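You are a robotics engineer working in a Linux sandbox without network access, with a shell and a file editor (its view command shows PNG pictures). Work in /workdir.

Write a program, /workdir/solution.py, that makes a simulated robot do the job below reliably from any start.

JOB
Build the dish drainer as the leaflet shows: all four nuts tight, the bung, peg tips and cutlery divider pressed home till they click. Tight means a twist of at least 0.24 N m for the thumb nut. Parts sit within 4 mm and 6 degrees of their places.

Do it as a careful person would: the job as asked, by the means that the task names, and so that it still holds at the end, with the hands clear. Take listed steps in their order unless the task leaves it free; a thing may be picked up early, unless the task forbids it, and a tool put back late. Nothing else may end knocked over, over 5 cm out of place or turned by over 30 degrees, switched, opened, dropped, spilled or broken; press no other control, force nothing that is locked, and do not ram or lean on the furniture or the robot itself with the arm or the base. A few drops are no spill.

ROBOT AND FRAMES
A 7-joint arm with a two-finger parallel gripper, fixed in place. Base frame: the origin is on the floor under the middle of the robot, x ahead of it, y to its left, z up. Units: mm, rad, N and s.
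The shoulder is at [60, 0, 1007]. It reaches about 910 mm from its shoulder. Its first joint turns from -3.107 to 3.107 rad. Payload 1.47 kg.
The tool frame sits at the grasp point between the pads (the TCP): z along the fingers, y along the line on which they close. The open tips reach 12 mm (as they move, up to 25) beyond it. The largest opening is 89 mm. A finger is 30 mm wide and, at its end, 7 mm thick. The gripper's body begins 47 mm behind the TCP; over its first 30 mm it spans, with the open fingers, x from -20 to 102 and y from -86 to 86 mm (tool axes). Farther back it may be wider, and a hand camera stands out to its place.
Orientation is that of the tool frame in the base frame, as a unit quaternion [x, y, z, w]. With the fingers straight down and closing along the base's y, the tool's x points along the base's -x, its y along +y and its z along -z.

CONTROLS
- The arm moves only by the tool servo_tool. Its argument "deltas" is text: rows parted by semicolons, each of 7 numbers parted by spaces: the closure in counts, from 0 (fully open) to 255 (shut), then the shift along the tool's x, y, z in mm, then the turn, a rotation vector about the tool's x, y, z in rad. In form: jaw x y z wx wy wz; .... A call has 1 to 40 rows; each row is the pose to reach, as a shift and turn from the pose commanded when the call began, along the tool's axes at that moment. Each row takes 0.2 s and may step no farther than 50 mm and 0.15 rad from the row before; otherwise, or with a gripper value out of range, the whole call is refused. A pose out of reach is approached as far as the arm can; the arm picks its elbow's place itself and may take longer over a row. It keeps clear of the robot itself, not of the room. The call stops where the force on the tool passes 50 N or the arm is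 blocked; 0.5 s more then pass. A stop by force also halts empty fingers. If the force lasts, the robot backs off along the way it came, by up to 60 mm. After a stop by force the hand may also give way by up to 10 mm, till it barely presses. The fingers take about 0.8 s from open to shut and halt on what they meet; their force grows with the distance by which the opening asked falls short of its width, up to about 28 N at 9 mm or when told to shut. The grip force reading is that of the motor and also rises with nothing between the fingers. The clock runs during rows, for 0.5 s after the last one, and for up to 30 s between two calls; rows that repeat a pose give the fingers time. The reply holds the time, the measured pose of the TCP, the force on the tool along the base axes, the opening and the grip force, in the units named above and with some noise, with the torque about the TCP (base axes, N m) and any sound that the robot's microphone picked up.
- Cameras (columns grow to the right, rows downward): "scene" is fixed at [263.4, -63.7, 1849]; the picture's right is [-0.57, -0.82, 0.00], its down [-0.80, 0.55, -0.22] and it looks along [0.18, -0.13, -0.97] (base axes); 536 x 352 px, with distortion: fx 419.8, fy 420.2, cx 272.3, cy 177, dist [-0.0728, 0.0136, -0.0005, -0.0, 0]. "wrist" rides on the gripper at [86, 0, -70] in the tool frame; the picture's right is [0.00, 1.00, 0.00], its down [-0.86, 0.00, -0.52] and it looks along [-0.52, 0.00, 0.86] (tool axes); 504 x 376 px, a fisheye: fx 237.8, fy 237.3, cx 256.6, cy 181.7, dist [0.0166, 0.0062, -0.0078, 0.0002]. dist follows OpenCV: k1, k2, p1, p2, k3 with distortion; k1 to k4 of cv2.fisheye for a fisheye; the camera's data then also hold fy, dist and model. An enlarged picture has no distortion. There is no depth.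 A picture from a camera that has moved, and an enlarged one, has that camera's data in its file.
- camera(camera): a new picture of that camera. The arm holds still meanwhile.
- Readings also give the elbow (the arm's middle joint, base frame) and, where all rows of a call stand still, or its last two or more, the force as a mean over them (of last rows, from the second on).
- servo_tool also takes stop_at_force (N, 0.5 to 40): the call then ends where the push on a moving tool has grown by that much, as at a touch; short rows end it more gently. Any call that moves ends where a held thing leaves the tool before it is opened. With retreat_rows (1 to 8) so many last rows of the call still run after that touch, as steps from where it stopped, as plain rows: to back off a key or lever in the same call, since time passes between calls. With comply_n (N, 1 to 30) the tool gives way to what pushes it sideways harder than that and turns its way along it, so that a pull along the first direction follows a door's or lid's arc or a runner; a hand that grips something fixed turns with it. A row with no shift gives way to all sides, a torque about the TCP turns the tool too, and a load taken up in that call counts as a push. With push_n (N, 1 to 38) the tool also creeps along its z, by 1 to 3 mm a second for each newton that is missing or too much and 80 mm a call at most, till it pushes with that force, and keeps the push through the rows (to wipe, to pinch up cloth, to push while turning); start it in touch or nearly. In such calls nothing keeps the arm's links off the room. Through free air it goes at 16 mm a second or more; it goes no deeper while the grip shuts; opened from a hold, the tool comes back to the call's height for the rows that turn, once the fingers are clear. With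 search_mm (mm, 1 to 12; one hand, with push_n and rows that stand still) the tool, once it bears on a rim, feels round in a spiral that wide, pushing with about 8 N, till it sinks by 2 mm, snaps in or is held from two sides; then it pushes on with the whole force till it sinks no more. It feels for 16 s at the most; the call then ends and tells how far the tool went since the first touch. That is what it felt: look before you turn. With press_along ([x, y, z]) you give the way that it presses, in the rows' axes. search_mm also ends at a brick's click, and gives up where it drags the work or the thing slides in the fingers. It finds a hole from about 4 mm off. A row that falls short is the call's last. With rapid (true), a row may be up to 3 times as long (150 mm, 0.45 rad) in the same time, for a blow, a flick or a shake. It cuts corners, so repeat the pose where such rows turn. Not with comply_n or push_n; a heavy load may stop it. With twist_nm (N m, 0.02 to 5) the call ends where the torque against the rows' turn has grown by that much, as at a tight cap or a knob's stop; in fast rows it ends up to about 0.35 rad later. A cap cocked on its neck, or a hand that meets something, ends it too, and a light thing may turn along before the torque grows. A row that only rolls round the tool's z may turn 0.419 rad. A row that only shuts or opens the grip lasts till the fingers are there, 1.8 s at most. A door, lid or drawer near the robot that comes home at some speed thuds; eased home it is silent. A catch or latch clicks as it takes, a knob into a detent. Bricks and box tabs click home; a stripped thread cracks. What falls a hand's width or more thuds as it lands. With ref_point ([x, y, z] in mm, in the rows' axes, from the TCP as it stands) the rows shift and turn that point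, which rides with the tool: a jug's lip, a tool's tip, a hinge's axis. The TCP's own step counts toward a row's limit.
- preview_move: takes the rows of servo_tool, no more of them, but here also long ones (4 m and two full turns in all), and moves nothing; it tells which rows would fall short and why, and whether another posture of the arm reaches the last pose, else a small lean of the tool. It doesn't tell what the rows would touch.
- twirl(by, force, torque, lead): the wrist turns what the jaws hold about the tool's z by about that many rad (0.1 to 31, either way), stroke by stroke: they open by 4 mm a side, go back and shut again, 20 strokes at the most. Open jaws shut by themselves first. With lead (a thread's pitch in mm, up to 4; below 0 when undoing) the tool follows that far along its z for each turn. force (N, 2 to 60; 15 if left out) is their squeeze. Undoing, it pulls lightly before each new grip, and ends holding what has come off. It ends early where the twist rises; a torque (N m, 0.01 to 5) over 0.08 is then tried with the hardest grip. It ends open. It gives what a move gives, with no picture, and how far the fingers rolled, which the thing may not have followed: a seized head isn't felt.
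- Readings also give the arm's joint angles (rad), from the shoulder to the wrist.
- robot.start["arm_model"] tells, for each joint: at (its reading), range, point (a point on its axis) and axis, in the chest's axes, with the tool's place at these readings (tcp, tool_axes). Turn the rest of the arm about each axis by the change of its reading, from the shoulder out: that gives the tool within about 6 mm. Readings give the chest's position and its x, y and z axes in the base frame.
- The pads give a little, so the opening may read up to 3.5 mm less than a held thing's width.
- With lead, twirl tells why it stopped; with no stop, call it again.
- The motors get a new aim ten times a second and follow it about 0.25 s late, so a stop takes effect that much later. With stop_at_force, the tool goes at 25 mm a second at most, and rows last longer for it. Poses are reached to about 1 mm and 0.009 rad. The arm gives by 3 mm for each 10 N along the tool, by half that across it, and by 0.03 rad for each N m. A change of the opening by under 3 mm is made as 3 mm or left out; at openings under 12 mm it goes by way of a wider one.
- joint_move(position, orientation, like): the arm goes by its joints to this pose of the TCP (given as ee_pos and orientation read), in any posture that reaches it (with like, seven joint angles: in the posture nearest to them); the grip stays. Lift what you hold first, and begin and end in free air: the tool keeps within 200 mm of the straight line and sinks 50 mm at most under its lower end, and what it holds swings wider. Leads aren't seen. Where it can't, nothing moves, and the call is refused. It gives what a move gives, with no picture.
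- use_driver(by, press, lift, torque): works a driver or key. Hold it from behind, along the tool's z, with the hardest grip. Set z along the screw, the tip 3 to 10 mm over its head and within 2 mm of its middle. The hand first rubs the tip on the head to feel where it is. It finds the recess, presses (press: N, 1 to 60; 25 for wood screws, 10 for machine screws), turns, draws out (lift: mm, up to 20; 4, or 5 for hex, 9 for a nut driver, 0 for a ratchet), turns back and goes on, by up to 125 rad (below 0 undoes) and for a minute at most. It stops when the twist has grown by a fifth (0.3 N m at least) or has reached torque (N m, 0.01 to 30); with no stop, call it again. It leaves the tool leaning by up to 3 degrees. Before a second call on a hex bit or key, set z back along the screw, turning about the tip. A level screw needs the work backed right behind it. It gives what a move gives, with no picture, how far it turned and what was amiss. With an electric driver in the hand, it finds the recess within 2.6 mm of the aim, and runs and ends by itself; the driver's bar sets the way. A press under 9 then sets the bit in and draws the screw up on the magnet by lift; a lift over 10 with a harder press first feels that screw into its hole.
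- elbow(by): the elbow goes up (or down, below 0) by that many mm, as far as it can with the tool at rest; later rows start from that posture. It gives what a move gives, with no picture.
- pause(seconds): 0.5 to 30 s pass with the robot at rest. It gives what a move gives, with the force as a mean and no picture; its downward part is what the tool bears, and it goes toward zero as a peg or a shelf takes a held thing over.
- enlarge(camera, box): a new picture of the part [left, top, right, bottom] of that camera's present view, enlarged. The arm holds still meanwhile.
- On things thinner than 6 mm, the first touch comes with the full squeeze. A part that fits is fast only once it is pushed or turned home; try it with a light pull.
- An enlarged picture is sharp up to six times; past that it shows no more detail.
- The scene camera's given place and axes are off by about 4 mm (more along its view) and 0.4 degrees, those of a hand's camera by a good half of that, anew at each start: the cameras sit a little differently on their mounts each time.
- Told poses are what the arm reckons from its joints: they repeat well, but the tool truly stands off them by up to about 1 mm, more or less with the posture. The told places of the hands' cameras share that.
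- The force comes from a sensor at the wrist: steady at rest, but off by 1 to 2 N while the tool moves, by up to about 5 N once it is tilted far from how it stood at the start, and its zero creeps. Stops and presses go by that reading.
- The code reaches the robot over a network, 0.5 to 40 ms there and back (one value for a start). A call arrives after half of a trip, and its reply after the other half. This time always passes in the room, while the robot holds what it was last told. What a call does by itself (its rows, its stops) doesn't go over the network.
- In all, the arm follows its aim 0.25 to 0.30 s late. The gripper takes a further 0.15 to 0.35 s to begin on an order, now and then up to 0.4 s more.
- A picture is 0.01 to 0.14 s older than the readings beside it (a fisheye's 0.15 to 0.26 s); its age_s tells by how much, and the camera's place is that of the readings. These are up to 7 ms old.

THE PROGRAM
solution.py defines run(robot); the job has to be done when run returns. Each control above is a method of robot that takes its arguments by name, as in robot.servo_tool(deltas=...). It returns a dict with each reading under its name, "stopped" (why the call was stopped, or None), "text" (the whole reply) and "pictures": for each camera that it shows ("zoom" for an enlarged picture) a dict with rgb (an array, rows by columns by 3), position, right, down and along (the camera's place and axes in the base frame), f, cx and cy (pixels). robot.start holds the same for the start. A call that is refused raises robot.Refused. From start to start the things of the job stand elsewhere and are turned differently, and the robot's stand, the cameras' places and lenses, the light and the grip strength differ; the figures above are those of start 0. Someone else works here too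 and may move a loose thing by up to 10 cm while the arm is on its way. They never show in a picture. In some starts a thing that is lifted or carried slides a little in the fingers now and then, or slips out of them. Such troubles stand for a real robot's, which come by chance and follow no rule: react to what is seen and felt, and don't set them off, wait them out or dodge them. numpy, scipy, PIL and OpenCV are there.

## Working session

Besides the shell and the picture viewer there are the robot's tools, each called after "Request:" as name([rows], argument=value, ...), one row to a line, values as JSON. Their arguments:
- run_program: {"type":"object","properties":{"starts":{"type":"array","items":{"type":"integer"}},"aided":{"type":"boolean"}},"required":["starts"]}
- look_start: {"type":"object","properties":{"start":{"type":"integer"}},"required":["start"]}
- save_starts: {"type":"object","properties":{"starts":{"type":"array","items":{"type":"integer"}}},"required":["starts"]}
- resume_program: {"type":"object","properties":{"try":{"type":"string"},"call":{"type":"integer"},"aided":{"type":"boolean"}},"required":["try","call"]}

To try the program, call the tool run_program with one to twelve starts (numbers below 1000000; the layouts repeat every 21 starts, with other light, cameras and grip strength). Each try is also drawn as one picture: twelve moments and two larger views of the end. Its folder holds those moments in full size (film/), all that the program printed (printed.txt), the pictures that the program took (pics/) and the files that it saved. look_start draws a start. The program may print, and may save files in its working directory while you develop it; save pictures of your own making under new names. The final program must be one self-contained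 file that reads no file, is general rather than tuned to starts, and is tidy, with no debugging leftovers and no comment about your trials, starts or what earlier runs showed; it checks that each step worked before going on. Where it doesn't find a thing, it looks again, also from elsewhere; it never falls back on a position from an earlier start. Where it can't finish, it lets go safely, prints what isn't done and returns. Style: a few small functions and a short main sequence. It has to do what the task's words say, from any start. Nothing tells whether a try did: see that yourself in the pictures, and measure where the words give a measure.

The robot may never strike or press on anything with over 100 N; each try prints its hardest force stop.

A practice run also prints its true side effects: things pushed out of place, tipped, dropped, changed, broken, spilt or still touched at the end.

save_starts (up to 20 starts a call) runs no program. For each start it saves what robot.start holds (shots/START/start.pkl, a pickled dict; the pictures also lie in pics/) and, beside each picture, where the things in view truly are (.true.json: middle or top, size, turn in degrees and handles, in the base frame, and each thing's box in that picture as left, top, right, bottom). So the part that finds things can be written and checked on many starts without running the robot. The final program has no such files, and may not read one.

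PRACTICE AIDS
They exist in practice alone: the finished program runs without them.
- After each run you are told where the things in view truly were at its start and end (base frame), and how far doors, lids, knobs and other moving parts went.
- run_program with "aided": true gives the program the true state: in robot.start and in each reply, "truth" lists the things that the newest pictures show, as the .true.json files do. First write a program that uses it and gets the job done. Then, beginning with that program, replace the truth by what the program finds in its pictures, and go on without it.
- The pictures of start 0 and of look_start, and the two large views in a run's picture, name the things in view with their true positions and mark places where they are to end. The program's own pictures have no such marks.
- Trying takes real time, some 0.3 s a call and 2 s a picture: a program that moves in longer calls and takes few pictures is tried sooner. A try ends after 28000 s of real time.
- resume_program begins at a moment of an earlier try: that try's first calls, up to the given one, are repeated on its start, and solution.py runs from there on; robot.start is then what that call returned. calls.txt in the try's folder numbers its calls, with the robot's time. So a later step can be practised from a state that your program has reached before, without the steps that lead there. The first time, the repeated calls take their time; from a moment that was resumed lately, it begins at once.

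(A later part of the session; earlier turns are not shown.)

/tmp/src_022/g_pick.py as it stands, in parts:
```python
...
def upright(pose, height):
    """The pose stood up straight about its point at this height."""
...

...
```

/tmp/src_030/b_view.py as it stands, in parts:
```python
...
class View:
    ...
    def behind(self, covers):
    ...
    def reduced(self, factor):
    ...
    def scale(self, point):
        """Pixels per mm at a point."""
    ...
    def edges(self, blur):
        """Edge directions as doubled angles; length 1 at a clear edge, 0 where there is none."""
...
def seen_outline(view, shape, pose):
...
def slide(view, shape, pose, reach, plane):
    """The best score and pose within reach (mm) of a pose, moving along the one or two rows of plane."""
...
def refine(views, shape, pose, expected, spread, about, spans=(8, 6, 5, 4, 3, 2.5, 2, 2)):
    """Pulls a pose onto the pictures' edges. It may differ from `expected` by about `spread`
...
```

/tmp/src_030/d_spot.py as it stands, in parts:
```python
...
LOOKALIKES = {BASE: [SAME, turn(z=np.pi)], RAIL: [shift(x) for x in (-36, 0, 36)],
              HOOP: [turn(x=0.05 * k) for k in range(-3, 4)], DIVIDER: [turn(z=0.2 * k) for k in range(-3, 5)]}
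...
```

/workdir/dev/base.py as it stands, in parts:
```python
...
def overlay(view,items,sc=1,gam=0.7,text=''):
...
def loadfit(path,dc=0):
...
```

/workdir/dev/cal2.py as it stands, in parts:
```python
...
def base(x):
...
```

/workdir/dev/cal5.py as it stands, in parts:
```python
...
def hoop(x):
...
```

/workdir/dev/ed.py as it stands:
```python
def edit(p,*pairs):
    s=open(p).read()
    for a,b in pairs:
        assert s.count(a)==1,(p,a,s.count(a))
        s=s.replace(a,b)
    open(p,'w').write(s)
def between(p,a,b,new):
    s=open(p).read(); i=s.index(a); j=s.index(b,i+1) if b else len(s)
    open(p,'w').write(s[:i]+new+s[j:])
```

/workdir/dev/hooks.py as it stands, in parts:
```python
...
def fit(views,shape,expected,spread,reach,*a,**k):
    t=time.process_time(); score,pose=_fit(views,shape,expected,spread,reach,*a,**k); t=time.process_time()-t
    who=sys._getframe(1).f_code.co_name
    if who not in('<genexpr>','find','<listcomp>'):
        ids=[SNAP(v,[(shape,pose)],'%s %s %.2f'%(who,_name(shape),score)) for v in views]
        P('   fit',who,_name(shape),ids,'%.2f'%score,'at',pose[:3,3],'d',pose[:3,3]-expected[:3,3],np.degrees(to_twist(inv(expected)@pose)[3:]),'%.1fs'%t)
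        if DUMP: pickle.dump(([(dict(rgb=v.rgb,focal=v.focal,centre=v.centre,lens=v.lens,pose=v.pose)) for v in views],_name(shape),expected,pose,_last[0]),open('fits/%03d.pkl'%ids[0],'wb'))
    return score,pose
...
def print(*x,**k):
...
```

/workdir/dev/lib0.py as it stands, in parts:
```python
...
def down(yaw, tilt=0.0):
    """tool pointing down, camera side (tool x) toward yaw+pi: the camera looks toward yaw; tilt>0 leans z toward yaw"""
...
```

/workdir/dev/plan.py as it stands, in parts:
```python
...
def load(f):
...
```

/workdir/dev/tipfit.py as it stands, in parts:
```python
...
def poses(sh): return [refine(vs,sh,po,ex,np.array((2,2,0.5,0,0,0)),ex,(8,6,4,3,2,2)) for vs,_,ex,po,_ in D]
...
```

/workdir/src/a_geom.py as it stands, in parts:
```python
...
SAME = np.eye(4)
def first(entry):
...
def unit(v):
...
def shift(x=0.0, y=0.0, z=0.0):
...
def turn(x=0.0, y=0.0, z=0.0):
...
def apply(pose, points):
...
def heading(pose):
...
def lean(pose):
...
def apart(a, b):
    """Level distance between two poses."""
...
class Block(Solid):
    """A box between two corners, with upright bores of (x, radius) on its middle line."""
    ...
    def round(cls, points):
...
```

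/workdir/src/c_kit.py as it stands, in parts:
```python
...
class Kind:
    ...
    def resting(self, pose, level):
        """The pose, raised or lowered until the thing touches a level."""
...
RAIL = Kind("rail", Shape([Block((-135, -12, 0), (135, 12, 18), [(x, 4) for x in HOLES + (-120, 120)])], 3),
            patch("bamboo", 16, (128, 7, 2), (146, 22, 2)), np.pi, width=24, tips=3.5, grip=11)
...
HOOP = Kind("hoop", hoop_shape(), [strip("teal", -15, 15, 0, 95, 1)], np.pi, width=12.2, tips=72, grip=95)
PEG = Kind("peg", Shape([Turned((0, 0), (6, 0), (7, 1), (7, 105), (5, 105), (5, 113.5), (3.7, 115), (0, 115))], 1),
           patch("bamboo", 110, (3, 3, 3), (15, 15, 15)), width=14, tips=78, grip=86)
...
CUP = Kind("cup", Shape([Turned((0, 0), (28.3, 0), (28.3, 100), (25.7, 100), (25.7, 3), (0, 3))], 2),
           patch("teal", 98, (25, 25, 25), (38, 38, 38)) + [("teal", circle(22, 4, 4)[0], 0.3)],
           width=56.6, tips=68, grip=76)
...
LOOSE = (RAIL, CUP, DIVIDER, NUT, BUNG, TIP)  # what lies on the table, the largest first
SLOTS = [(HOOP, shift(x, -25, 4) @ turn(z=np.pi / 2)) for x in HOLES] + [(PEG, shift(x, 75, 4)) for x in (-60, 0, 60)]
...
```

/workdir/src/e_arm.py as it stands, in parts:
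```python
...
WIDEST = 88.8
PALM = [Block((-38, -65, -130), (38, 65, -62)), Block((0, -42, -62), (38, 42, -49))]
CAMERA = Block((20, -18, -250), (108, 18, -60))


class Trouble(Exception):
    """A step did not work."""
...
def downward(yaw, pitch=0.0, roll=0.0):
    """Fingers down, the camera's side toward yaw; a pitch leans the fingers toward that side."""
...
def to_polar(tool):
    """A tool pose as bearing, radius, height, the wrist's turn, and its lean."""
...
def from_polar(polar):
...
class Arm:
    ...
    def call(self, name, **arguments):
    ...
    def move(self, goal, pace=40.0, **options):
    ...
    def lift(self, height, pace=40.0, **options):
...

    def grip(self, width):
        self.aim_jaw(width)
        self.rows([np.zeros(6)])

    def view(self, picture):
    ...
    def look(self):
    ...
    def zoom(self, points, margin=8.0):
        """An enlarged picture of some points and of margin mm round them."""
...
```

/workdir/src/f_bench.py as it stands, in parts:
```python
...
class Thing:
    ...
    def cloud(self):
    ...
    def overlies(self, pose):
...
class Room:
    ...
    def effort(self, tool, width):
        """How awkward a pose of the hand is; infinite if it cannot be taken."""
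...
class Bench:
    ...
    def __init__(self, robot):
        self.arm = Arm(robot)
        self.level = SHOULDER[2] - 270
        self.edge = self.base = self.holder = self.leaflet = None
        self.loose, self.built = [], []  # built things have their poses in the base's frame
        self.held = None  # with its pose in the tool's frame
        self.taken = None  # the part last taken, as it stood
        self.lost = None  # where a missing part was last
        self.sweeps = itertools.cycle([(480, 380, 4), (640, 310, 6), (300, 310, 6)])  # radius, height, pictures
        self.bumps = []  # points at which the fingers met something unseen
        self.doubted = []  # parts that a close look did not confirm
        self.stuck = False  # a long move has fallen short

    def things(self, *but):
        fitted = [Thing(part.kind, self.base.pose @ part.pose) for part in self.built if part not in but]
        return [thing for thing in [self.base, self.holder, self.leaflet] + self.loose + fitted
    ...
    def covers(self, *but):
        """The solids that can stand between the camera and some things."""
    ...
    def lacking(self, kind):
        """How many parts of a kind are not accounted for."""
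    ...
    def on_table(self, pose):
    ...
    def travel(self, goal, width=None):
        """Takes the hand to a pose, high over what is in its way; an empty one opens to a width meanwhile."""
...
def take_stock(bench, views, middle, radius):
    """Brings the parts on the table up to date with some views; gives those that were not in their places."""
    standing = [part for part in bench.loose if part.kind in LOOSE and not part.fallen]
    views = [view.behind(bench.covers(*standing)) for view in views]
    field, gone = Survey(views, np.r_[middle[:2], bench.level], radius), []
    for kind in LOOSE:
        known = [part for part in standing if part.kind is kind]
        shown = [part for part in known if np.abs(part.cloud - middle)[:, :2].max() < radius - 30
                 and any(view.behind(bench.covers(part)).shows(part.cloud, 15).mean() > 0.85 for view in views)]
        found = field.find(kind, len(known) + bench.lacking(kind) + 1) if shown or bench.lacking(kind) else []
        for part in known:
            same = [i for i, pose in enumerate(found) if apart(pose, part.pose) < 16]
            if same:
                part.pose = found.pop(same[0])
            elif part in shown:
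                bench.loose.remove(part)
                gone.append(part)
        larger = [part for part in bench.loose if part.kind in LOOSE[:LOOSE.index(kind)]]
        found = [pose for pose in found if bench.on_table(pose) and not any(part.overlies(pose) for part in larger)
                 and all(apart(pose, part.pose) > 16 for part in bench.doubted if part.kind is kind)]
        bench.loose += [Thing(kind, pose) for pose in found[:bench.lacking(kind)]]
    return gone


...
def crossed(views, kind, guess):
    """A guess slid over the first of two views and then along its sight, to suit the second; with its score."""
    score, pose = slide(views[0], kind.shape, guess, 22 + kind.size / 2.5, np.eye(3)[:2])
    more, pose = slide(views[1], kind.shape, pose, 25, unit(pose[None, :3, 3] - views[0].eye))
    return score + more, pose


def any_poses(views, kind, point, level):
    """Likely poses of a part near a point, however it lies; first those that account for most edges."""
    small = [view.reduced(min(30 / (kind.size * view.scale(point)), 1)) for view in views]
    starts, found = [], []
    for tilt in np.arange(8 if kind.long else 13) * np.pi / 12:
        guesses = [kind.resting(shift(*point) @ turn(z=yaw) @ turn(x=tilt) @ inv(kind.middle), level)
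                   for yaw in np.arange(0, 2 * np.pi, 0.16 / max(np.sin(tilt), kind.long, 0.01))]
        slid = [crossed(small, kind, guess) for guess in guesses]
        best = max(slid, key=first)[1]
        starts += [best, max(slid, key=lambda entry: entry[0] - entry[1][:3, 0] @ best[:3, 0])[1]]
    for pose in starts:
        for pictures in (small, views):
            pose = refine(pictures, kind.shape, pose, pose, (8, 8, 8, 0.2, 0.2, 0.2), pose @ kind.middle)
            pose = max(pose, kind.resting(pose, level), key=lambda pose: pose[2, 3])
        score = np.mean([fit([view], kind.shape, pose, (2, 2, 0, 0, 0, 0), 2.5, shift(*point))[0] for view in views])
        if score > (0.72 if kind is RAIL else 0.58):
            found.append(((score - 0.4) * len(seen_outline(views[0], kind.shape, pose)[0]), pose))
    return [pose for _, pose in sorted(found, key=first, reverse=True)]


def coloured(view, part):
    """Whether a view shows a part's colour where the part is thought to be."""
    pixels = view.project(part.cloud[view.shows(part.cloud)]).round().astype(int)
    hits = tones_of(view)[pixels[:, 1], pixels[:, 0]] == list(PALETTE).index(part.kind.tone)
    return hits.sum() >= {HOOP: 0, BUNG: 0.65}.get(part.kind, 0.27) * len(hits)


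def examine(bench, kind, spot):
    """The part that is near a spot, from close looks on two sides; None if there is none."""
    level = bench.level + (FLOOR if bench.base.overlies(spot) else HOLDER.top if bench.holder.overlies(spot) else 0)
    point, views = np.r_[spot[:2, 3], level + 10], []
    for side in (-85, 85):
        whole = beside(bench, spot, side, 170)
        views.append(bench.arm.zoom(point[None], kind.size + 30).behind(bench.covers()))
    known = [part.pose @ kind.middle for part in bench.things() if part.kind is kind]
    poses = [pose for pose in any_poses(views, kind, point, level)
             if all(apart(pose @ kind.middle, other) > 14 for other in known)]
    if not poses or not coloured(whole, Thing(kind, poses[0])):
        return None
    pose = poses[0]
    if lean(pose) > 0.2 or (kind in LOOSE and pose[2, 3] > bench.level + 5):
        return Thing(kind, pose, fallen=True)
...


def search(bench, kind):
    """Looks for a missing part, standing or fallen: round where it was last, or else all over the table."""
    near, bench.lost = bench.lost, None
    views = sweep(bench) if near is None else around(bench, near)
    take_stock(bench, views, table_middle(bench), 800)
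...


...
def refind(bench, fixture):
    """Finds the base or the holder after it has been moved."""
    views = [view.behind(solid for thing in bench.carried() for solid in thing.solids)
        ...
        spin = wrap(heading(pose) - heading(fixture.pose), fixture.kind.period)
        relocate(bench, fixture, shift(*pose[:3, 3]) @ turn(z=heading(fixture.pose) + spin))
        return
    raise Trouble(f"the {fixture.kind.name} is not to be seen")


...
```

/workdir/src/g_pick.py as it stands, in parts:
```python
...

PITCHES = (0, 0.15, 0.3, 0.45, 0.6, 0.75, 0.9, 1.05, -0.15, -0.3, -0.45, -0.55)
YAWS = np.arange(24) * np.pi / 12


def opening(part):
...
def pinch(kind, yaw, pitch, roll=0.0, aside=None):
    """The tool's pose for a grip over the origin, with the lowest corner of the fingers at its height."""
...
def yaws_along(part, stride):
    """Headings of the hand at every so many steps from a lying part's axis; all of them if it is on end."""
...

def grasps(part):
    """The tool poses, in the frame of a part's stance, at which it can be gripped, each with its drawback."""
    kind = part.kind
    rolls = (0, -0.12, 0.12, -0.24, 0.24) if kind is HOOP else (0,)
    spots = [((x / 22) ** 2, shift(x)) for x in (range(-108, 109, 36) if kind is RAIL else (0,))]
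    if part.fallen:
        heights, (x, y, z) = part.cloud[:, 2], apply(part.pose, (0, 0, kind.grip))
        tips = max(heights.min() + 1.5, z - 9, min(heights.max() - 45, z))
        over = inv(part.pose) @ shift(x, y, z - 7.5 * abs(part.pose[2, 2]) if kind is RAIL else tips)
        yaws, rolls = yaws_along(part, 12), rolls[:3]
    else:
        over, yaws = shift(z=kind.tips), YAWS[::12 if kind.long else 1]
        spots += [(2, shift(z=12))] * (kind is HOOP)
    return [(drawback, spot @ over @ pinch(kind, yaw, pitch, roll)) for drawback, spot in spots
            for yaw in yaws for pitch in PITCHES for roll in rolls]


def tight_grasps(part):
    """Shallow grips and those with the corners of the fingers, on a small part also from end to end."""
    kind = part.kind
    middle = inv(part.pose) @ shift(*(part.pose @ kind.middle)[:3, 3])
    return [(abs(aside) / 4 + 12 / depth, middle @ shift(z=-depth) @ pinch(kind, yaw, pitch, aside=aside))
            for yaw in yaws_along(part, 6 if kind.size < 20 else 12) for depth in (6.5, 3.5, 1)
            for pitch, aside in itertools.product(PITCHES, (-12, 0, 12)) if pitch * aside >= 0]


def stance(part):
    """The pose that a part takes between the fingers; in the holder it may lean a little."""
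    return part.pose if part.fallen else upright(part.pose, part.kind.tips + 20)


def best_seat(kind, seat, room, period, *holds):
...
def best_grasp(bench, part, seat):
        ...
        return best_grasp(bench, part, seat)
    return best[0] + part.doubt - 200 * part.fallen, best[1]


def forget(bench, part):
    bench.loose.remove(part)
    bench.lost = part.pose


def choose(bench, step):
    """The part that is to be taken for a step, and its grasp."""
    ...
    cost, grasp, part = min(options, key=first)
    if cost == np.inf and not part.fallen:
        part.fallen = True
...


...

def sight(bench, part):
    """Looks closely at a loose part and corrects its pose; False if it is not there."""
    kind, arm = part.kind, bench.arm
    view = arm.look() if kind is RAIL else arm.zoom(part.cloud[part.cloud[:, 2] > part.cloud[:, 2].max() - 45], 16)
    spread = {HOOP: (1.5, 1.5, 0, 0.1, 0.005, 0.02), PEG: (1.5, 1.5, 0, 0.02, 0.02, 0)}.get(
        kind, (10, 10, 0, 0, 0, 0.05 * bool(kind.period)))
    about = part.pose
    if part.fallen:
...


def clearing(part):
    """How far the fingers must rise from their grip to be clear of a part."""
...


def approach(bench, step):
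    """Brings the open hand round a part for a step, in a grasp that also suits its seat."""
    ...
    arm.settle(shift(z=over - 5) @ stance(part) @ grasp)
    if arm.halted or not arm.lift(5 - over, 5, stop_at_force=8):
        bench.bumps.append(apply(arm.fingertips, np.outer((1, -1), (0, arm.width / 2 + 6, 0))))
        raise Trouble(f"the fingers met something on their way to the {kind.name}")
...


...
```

View /tmp/a.png

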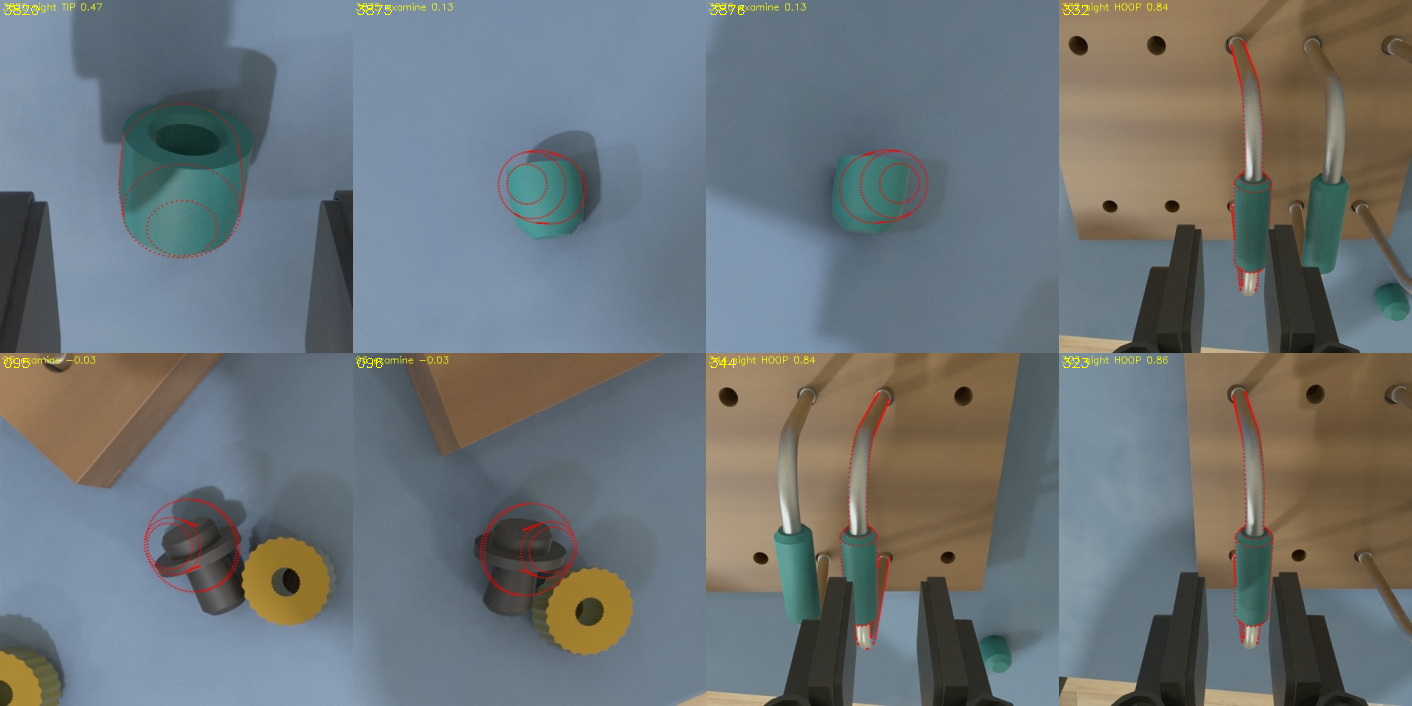

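```bash
cd /workdir/dev && cat > ex.py <<'EOF'
exec(open('/workdir/dev/base.py').read())
def cands(views, kind, point, level):
    small = [view.reduced(min(30 / (kind.size * view.scale(point)), 1)) for view in views]
    starts, found = [], []
    for tilt in np.arange(8 if kind.long else 13) * np.pi / 12:
        guesses = [kind.resting(shift(*point) @ turn(z=yaw) @ turn(x=tilt) @ inv(kind.middle), level)
                   for yaw in np.arange(0, 2 * np.pi, 0.16 / max(np.sin(tilt), kind.long, 0.01))]
        slid = [crossed(small, kind, guess) for guess in guesses]
        best = max(slid, key=first)[1]
        starts += [best, max(slid, key=lambda entry: entry[0] - entry[1][:3, 0] @ best[:3, 0])[1]]
    for pose in starts:
        for pictures in (small, views):
            pose = refine(pictures, kind.shape, pose, pose, (8, 8, 8, 0.2, 0.2, 0.2), pose @ kind.middle)
            pose = max(pose, kind.resting(pose, level), key=lambda pose: pose[2, 3])
        sc=[fit([view], kind.shape, pose, (2, 2, 0, 0, 0, 0), 2.5, shift(*point))[0] for view in views]
        found.append((np.mean(sc),sc,pose))
    return sorted(found,key=first,reverse=True)
ims=[]
for f in sys.argv[1:]:
    views,kind,exp,po,tool=loadfit('/workdir/runs/'+f+'.pkl'); point=exp[:3,3]
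    c=cands(views,kind,point,point[2]-10)
    print(f,[(np.round(sc,2).tolist(),int(np.degrees(lean(p)))) for s,sc,p in c[:4]])
    ims+=[overlay(v,[(kind.shape,c[0][2])],1) for v in views]
cv2.imwrite('/tmp/a.png',np.hstack([cv2.resize(i,None,fx=.75,fy=.75,interpolation=cv2.INTER_AREA) for i in ims]))
EOF
python3 ex.py 031_start16/fits/3875 031_start16/fits/095
```

```text
031_start16/fits/3875 [([0.49, 0.54], 26), ([0.5, 0.43], 85), ([0.51, 0.41], 146), ([0.48, 0.44], 159)]
031_start16/fits/095 [([0.45, 0.38], 8), ([0.44, 0.37], 10), ([0.42, 0.39], 170), ([0.5, 0.31], 32)]
```

View /tmp/a.png

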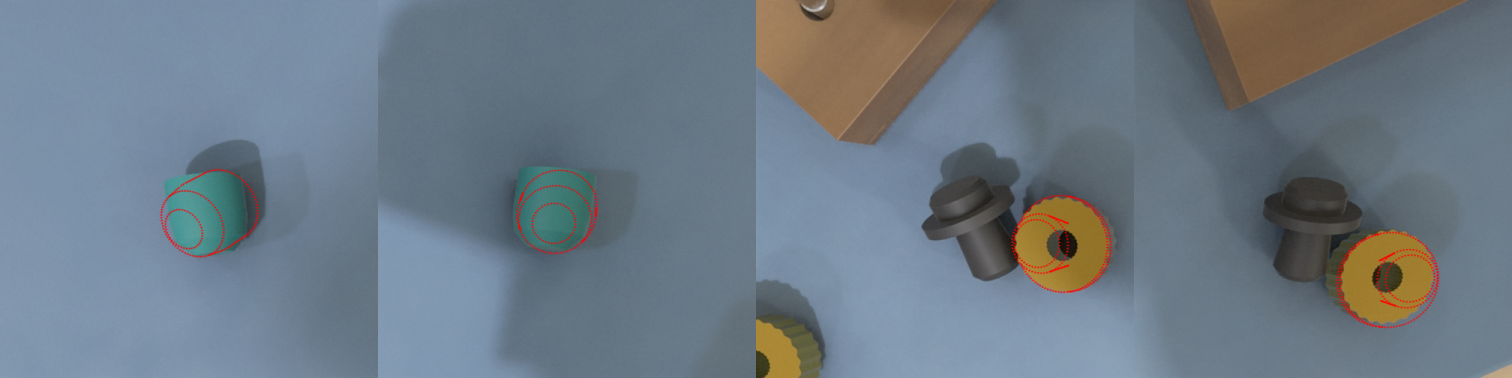

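```bash
cd /workdir/dev && cat > ex2.py <<'EOF'
exec(open('/workdir/dev/base.py').read())
views,kind,exp,po,tool=loadfit('/workdir/runs/031_start16/fits/3875.pkl'); point=exp[:3,3]; level=point[2]-10
small = [view.reduced(min(30 / (kind.size * view.scale(point)), 1)) for view in views]
res=[]
for yaw in np.arange(0,2*np.pi,0.16):
    g=kind.resting(shift(*point) @ turn(z=yaw) @ turn(x=np.pi/2) @ inv(kind.middle), level)
    s1,p1=slide(small[0],kind.shape,g,28,np.eye(3)[:2]); s,p=crossed(small,kind,g)
    q=p
    for pictures in (small, views):
        q = refine(pictures, kind.shape, q, q, (8, 8, 8, 0.2, 0.2, 0.2), q @ kind.middle)
        q = max(q, kind.resting(q, level), key=lambda pose: pose[2, 3])
    sc=[fit([view], kind.shape, q, (2, 2, 0, 0, 0, 0), 2.5, shift(*point))[0] for view in views]
    res.append((np.mean(sc),round(yaw,2),round(s1,2),round(s,2),np.round(sc,2),(q@kind.middle)[:3,3].round(1),int(np.degrees(lean(q))),q))
res.sort(key=first,reverse=True)
for r in res[:5]: print(r[1:-1])
print([r[1:4] for r in sorted(res,key=lambda r:-r[3])[:4]])
cv2.imwrite('/tmp/a.png',np.hstack([overlay(v,[(kind.shape,res[0][-1])],1)[100:300,150:350].repeat(2,0).repeat(2,1) for v in views]+[(np.abs(v.edges(1.4))*255).astype(np.uint8)[100:300,150:350,None].repeat(3,2).repeat(2,0).repeat(2,1) for v in views]))
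EOF
python3 ex2.py
```

```text
(np.float64(5.76), np.float64(0.48), np.float64(0.91), array([0.7 , 0.69]), array([265. , 565.1, 750.2]), 91)
(np.float64(6.24), np.float64(0.44), np.float64(0.93), array([0.69, 0.7 ]), array([265. , 565. , 750.2]), 90)
(np.float64(5.92), np.float64(0.58), np.float64(1.13), array([0.69, 0.69]), array([265. , 565.1, 750.2]), 90)
(np.float64(6.08), np.float64(0.51), np.float64(1.08), array([0.69, 0.68]), array([265. , 565.1, 750.2]), 90)
(np.float64(0.0), np.float64(0.43), np.float64(0.88), array([0.69, 0.68]), array([265. , 565.1, 750.2]), 90)
[(np.float64(1.12), np.float64(0.62), np.float64(1.19)), (np.float64(4.32), np.float64(0.64), np.float64(1.19)), (np.float64(4.16), np.float64(0.63), np.float64(1.17)), (np.float64(1.28), np.float64(0.66), np.float64(1.16))]
```

View /tmp/a.png

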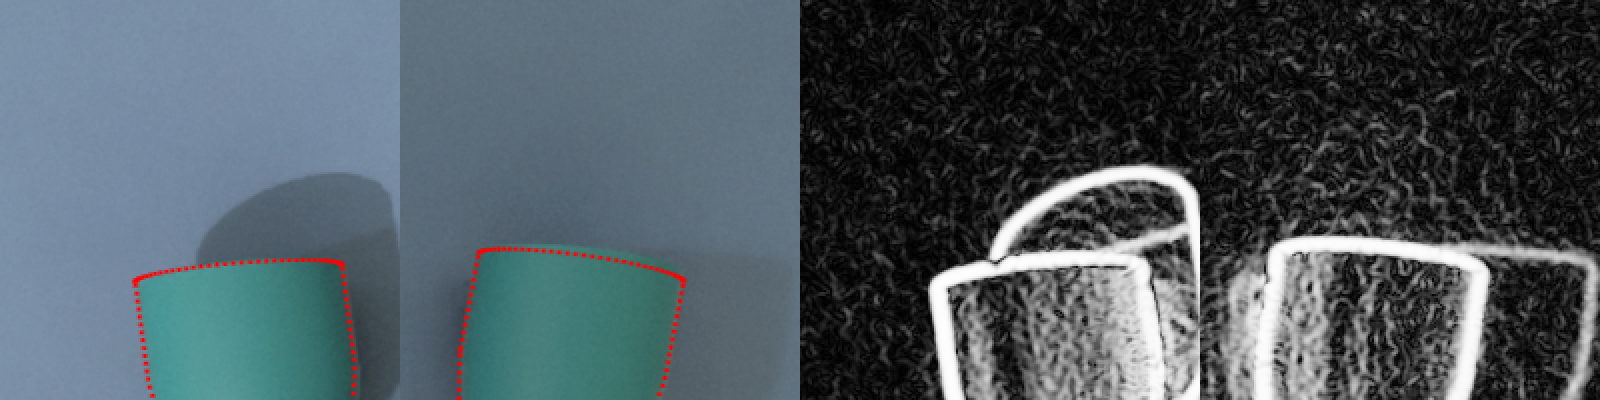

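```bash
cd /workdir/dev && cat > ex3.py <<'EOF'
exec(open('/workdir/dev/base.py').read())
import re as _re, collections
D=collections.defaultdict(list); cases=[]
for f in sorted(glob.glob('/workdir/runs/03[01]_*/out.txt')):
    seen=set()
    for l in open(f):
        m=_re.search(r"EXAMINE (\w+) \[ *(\S+) +(\S+)\] (.*)\[(\d+), \d+\]\)",l)
        if not m: continue
        key=(m[1],round(float(m[2])/15),round(float(m[3])/15),m[4][:4])
        if key in seen: continue
        seen.add(key); p=f.replace('out.txt','fits/%03d.pkl'%int(m[5])); ok=not m[4].startswith('None'); cases.append((p,m[1],ok))
        if ok:
            _,name,e,po,_=pickle.load(open(p,'rb')); k=globals()[name]; D[name].append(apart(e,po@k.middle))
for k,v in D.items(): print(k,len(v),np.round(np.percentile(v,[50,80,90,100])))
print(len(cases),sum(c[2] for c in cases)); pickle.dump(cases,open('/tmp/cases.pkl','wb'))
EOF
python3 ex3.py
```

```text
BUNG 20 [4. 5. 6. 8.]
RAIL 36 [29. 57. 74. 89.]
TIP 29 [3. 4. 4. 5.]
NUT 44 [3. 4. 5. 7.]
CUP 5 [ 9. 28. 36. 43.]
205 134
```

```bash
cd /workdir && cat > /tmp/e.py <<'EOF'
exec(open('dev/ed.py').read())
edit('src/f_bench.py',('22 + kind.size / 2.5','4 + 0.65 * kind.size'))
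between('src/f_bench.py','def any_poses(','def coloured(','''def polished(views, kind, pose, level):
    """A pose pulled freely onto the edges of some views, and kept above a level."""
    pose = refine(views, kind.shape, pose, pose, (8, 8, 8, 0.2, 0.2, 0.2), pose @ kind.middle)
    return max(pose, kind.resting(pose, level), key=lambda pose: pose[2, 3])


def evidence(views, kind, pose):
    """For how many edges a part at a pose accounts in some views, and its mean score in them."""
    scores = np.array([fit([view], kind.shape, pose, (2, 2, 0, 0, 0, 0), 2.5, shift(*pose[:3, 3]))[0] for view in views])
    return (scores - 0.4) @ [len(seen_outline(view, kind.shape, pose)[0]) for view in views], scores.mean()


def any_poses(views, kind, point, level):
    """Likely poses of a part near a point, however it lies; the best first."""
    small = [view.reduced(min(30 / (kind.size * view.scale(point)), 1)) for view in views]
    found = []
    for tilt in np.arange(8 if kind.long else 13) * np.pi / 12:
        yaws = np.arange(0, 2 * np.pi, 0.16 / max(np.sin(tilt), kind.long, 0.01))
        for sector in np.array_split(yaws, 1 + len(yaws) // 8):
            guesses = [shift(*point) @ turn(z=yaw) @ turn(x=tilt) @ inv(kind.middle) for yaw in sector]
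            pose = max((crossed(small, kind, kind.resting(guess, level)) for guess in guesses), key=first)[1]
            pose = polished(views, kind, polished(small, kind, pose, level), level)
            edges, score = evidence(views, kind, pose)
            if score > (0.72 if kind is RAIL else 0.58):
                found.append((edges, pose))
    return [pose for _, pose in sorted(found, key=first, reverse=True)]


''')
EOF
python3 /tmp/e.py; cat > dev/ex4.py <<'EOF'
exec(open('/workdir/dev/base.py').read())
cv2.setNumThreads(1)
cases=pickle.load(open('/tmp/cases.pkl','rb'))
def one(c):
    p,name,ok=c; views,kind,exp,po,tool=loadfit(p); point=exp[:3,3]; t=time.process_time()
    f=any_poses(views,kind,point,point[2]-10); t=time.process_time()-t
    if not f: return c,None,'LOST' if ok else '',t
    new=f[0]; ax=0 if kind.long else 2
    ang=np.degrees(np.arccos(np.clip(abs(new[:3,0]@po[:3,0]) if kind.long else new[:3,2]@po[:3,2],-1,1))); d=np.linalg.norm((new@kind.middle-po@kind.middle)[:3,3])
    return c,new,('NEW %.2f'%evidence(views,kind,new)[1] if not ok else 'DIFF %.0f deg %.0f mm %.2f vs %.2f'%(ang,d,evidence(views,kind,new)[1],evidence(views,kind,po)[1]) if ang>12 or d>4 or abs(lean(new)-lean(po))>0.3 else ''),t
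if __name__=='__main__':
    from multiprocessing import Pool
    R=Pool(2).map(one,cases,1); pickle.dump(R,open('/tmp/res.pkl','wb'))
    for c,new,s,t in R:
        if s: print(c[0][14:],c[1],s)
    print(np.mean([r[3] for r in R]))
EOF
cd dev; OMP_NUM_THREADS=1 python3 ex4.py > /tmp/ex4.txt 2>&1; cat /tmp/ex4.txt
```

```text
Still running in the background as job /tmp/bash_jobs.1000/2b9e081e3393 (pid 11762).
```

```bash
cd /workdir && cat > /tmp/e.py <<'EOF'
exec(open('dev/ed.py').read())
edit('src/e_arm.py',
('''    def grip(self, width):''','''    def swing(self, goal, posture):
        """Goes to a pose by the joints, in about this posture; False if the arm finds no way."""
        try:
            self.call("joint_move", position=goal[:3, 3].tolist(), like=posture,
                      orientation=Rotation.from_matrix(goal[:3, :3]).as_quat().tolist())
        except Trouble:
            return False
        return True

    def grip(self, width):'''))
edit('src/f_bench.py',
('''        self.stuck = False
        arm.call("joint_move", position=goal[:3, 3].tolist(), like=[azimuth, -0.07, 0, 1.88, 0, 1.33, wrist],
                 orientation=Rotation.from_matrix(goal[:3, :3]).as_quat().tolist())
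''','''        for out in (0, 1):  # a flipped wrist turns back only with the hand held out
            pose = from_polar(to_polar(goal) + out * np.array([0, 173, 177, 0, np.sin(wrist), np.cos(wrist), 0]))
            if arm.swing(pose, [azimuth, -0.07, 0, 1.88, 0, 1.33 - out, wrist]):
                return self.travel(goal)
'''),
('''        found = [pose for pose in found if bench.on_table(pose) and not any(part.overlies(pose) for part in larger)
                 and all(apart(pose, part.pose) > 16 for part in bench.doubted if part.kind is kind)]
''','''        barred = [part for part in bench.doubted if part.kind is kind]
        barred += [part for part in bench.loose if part.kind in LOOSE[:LOOSE.index(kind)]]
        found = [pose for pose in found if bench.on_table(pose) and not any(part.overlies(pose) for part in barred)]
'''),
('''        larger = [part for part in bench.loose if part.kind in LOOSE[:LOOSE.index(kind)]]
''',''),
('''def examine(bench, kind, spot):''','''def right_way_round(bench, pose):
    """The pose of the lying cup or its reverse, whichever suits a slanting look at one of its ends."""
    arm, room, middle = bench.arm, bench.room(), pose @ CUP.middle

    def drawback(tool):
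        return room.effort(tool, WIDEST) - 25 * abs(unit((inv(middle) @ tool @ arm.mount)[:3, 3])[2])

    bench.travel(min((shift(*middle[:3, 3]) @ downward(yaw, pitch) @ shift(z=-170)
                      for yaw in YAWS for pitch in PITCHES), key=drawback))
    views = [arm.zoom(apply(pose, CUP.shape.cloud)).behind(bench.covers())]
    return max(pose, middle @ turn(x=np.pi) @ inv(CUP.middle), key=lambda pose: evidence(views, CUP, pose))


def examine(bench, kind, spot):'''),
('''    pose = poses[0]
    if lean''','''    pose = right_way_round(bench, poses[0]) if kind is CUP and abs(poses[0][2, 2]) < 0.6 else poses[0]
    if lean'''),
('''def search(bench, kind):
    """Looks for a missing part, standing or fallen: round where it was last, or else all over the table."""
    near, bench.lost = bench.lost, None
''','''def confirm(bench, views, part):
    """Corrects the pose of a loose part from some views; False if it is not there."""
    kind, about = part.kind, part.pose
    spread = {HOOP: (1.5, 1.5, 0, 0.1, 0.005, 0.02), PEG: (1.5, 1.5, 0, 0.02, 0.02, 0)}.get(
        kind, (10, 10, 0, 0, 0, 0.05 * bool(kind.period)))
    if part.fallen:
        spread, about = (5, 5, 0.5, 0.03, 0.03, 0.1), shift(*part.cloud.mean(0))
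    guesses = [part.pose @ other for other in LOOKALIKES.get(kind, [SAME])]
    score, pose = fit([view.behind(bench.covers(part)) for view in views], kind.shape, part.pose, spread,
                      13 if kind in LOOSE else 8, about, guesses)
    there = score > (0.45 if part.fallen else 0.55) and apart(pose @ kind.middle, part.pose @ kind.middle) < 20
    if there:
        part.pose = pose
    return there


def restock(bench, kind):
    """Looks in the holder for parts of a kind that are not accounted for."""
    views = refind(bench, bench.holder)
    for part in [Thing(kind, bench.holder.pose @ slot) for suited, slot in SLOTS if suited is kind]:
        known = any(apart(part.pose, other.pose) < 15 for other in bench.loose)
        if bench.lacking(kind) and not known and confirm(bench, views, part):
            bench.loose.append(part)


def search(bench, kind):
    """Looks for a missing part, standing or fallen: round where it was last, or else all over the table."""
    near, bench.lost = bench.lost, None
    if kind not in LOOSE:
        restock(bench, kind)
        if not bench.lacking(kind):
            return
'''),
('''    """Finds the base or the holder after it has been moved."""''','''    """Finds the base or the holder after it has been moved; gives the views of it."""'''),
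('''heading(fixture.pose) + spin))
        return
''','''heading(fixture.pose) + spin))
        return views
'''))
edit('src/g_pick.py',
('''PITCHES = (0, 0.15, 0.3, 0.45, 0.6, 0.75, 0.9, 1.05, -0.15, -0.3, -0.45, -0.55)
YAWS = np.arange(24) * np.pi / 12

''',''))
edit('src/e_arm.py',('''CAMERA = Block((20, -18, -250), (108, 18, -60))
''','''CAMERA = Block((20, -18, -250), (108, 18, -60))
PITCHES = (0, 0.15, 0.3, 0.45, 0.6, 0.75, 0.9, 1.05, -0.15, -0.3, -0.45, -0.55)
YAWS = np.arange(24) * np.pi / 12
'''))
between('src/g_pick.py','def grasps(part):','def stance(part):','''def grasps(part):
    """The tool poses, in the frame of a part's stance, at which it can be gripped, each with its drawback."""
    kind = part.kind
    spots, yaws = [(0, shift(z=kind.tips))], YAWS[::12 if kind.long else 1]
    rolls = (0, -0.12, 0.12, -0.24, 0.24) if kind is HOOP else (0,)
    if kind is RAIL:
        faces = [shift(z=kind.tips)] + [kind.middle @ turn(x=way * np.pi / 2) for way in (1, -1) if part.fallen]
        spots = [((x / 22) ** 2, shift(x) @ face) for x in range(-108, 109, 36) for face in faces]
    elif part.fallen:
        heights, (x, y, z) = part.cloud[:, 2], apply(part.pose, (0, 0, kind.grip))
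        spots = [(0, inv(part.pose) @ shift(x, y, max(heights.min() + 1.5, z - 9, min(heights.max() - 45, z))))]
        yaws, rolls = yaws_along(part, 12), rolls[:3]
    elif kind is HOOP:
        spots.append((2, shift(z=kind.tips + 12)))
    return [(drawback, spot @ pinch(kind, yaw, pitch, roll)) for drawback, spot in spots
            for yaw in yaws for pitch in PITCHES for roll in rolls]


def tight_grasps(part):
    """Shallow grips and those with the corners of the fingers: on a small part also from end to end, on a rail
    also near its ends."""
    kind = part.kind
    middle = inv(part.pose) @ shift(*(part.pose @ kind.middle)[:3, 3])
    spots = [(abs(x) / 10 + 12 / depth, shift(x) @ middle @ shift(z=-depth))
             for x in ((-118, 0, 118) if kind is RAIL else (0,)) for depth in (6.5, 3.5, 1)]
    return [(drawback + abs(aside) / 4, spot @ pinch(kind, yaw, pitch, aside=aside))
            for drawback, spot in spots for yaw in yaws_along(part, 6 if kind.size < 20 else 12)
            for pitch, aside in itertools.product(PITCHES, (-12, 0, 12)) if pitch * aside >= 0]


''')
between('src/g_pick.py','def sight(bench, part):','def clearing(','''def sight(bench, part):
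    """Looks closely at a loose part and corrects its pose; False if it is not there."""
    arm, top = bench.arm, part.cloud[part.cloud[:, 2] > part.cloud[:, 2].max() - 45]
    return confirm(bench, [arm.look() if part.kind is RAIL else arm.zoom(top, 16)], part)


''')
edit('src/g_pick.py',
('''    return best[0] + part.doubt - 200 * part.fallen, best[1]
''','''    return best[0] + part.doubt - 200 * part.fallen + apart(part.pose, seat) / 100 * (kind in LOOSE), best[1]
'''),
('''    bench.lost = part.pose


def choose''','''    bench.lost, bench.bumps = part.pose, []


def choose'''),
('if cost == np.inf and not part.fallen:','if cost == np.inf and not part.fallen and part.kind in LOOSE:'),
('''def approach(bench, step):''','''def draw_aside(bench, hoop, grasp):
    """With the fingertips on either side of a hoop in the holder, tilts it off its neighbour and goes on down."""
    arm, foot = bench.arm, upright(hoop.pose, 0)
    sides = [np.sign((inv(foot) @ other.pose)[1, 3]) for other in bench.loose if 20 < apart(other.pose, foot) < 45]
    hoop.pose = foot @ turn(x=0.045 * sum(sides))
    goal = stance(hoop) @ grasp
    return all(arm.move(shift(z=z) @ goal, 5, stop_at_force=8) for z in (arm.tool[2, 3] - goal[2, 3] + 1, 0))


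def approach(bench, step):'''),
('''    if arm.halted or not arm.lift(5 - over, 5, stop_at_force=8):
        bench.bumps''','''    down = not arm.halted and arm.lift(5 - over, 5, stop_at_force=8)
    if not down and not (kind is HOOP and not part.fallen and draw_aside(bench, part, grasp)):
        bench.bumps'''))
EOF
python3 /tmp/e.py; sed -n 1,6p src/g_pick.py; awk 'length>120' src/*.py; cat /tmp/ex4.txt
```

```text
# ---------------------------------------------------------------- picking


def opening(part):
    kind = part.kind
    if part.cramped:
    scores = np.array([fit([view], kind.shape, pose, (2, 2, 0, 0, 0, 0), 2.5, shift(*pose[:3, 3]))[0] for view in views])
```

```bash
cd /workdir; ls /tmp/bash_jobs.1000/2b9e081e3393; cat /tmp/ex4.txt | tail -40; wc -l src/*.py
```

```text
pid
stderr
stdout
waiter
  251 src/a_geom.py
  190 src/b_view.py
  143 src/c_kit.py
  104 src/d_spot.py
  244 src/e_arm.py
  488 src/f_bench.py
  276 src/g_pick.py
  302 src/h_place.py
 1998 total
```

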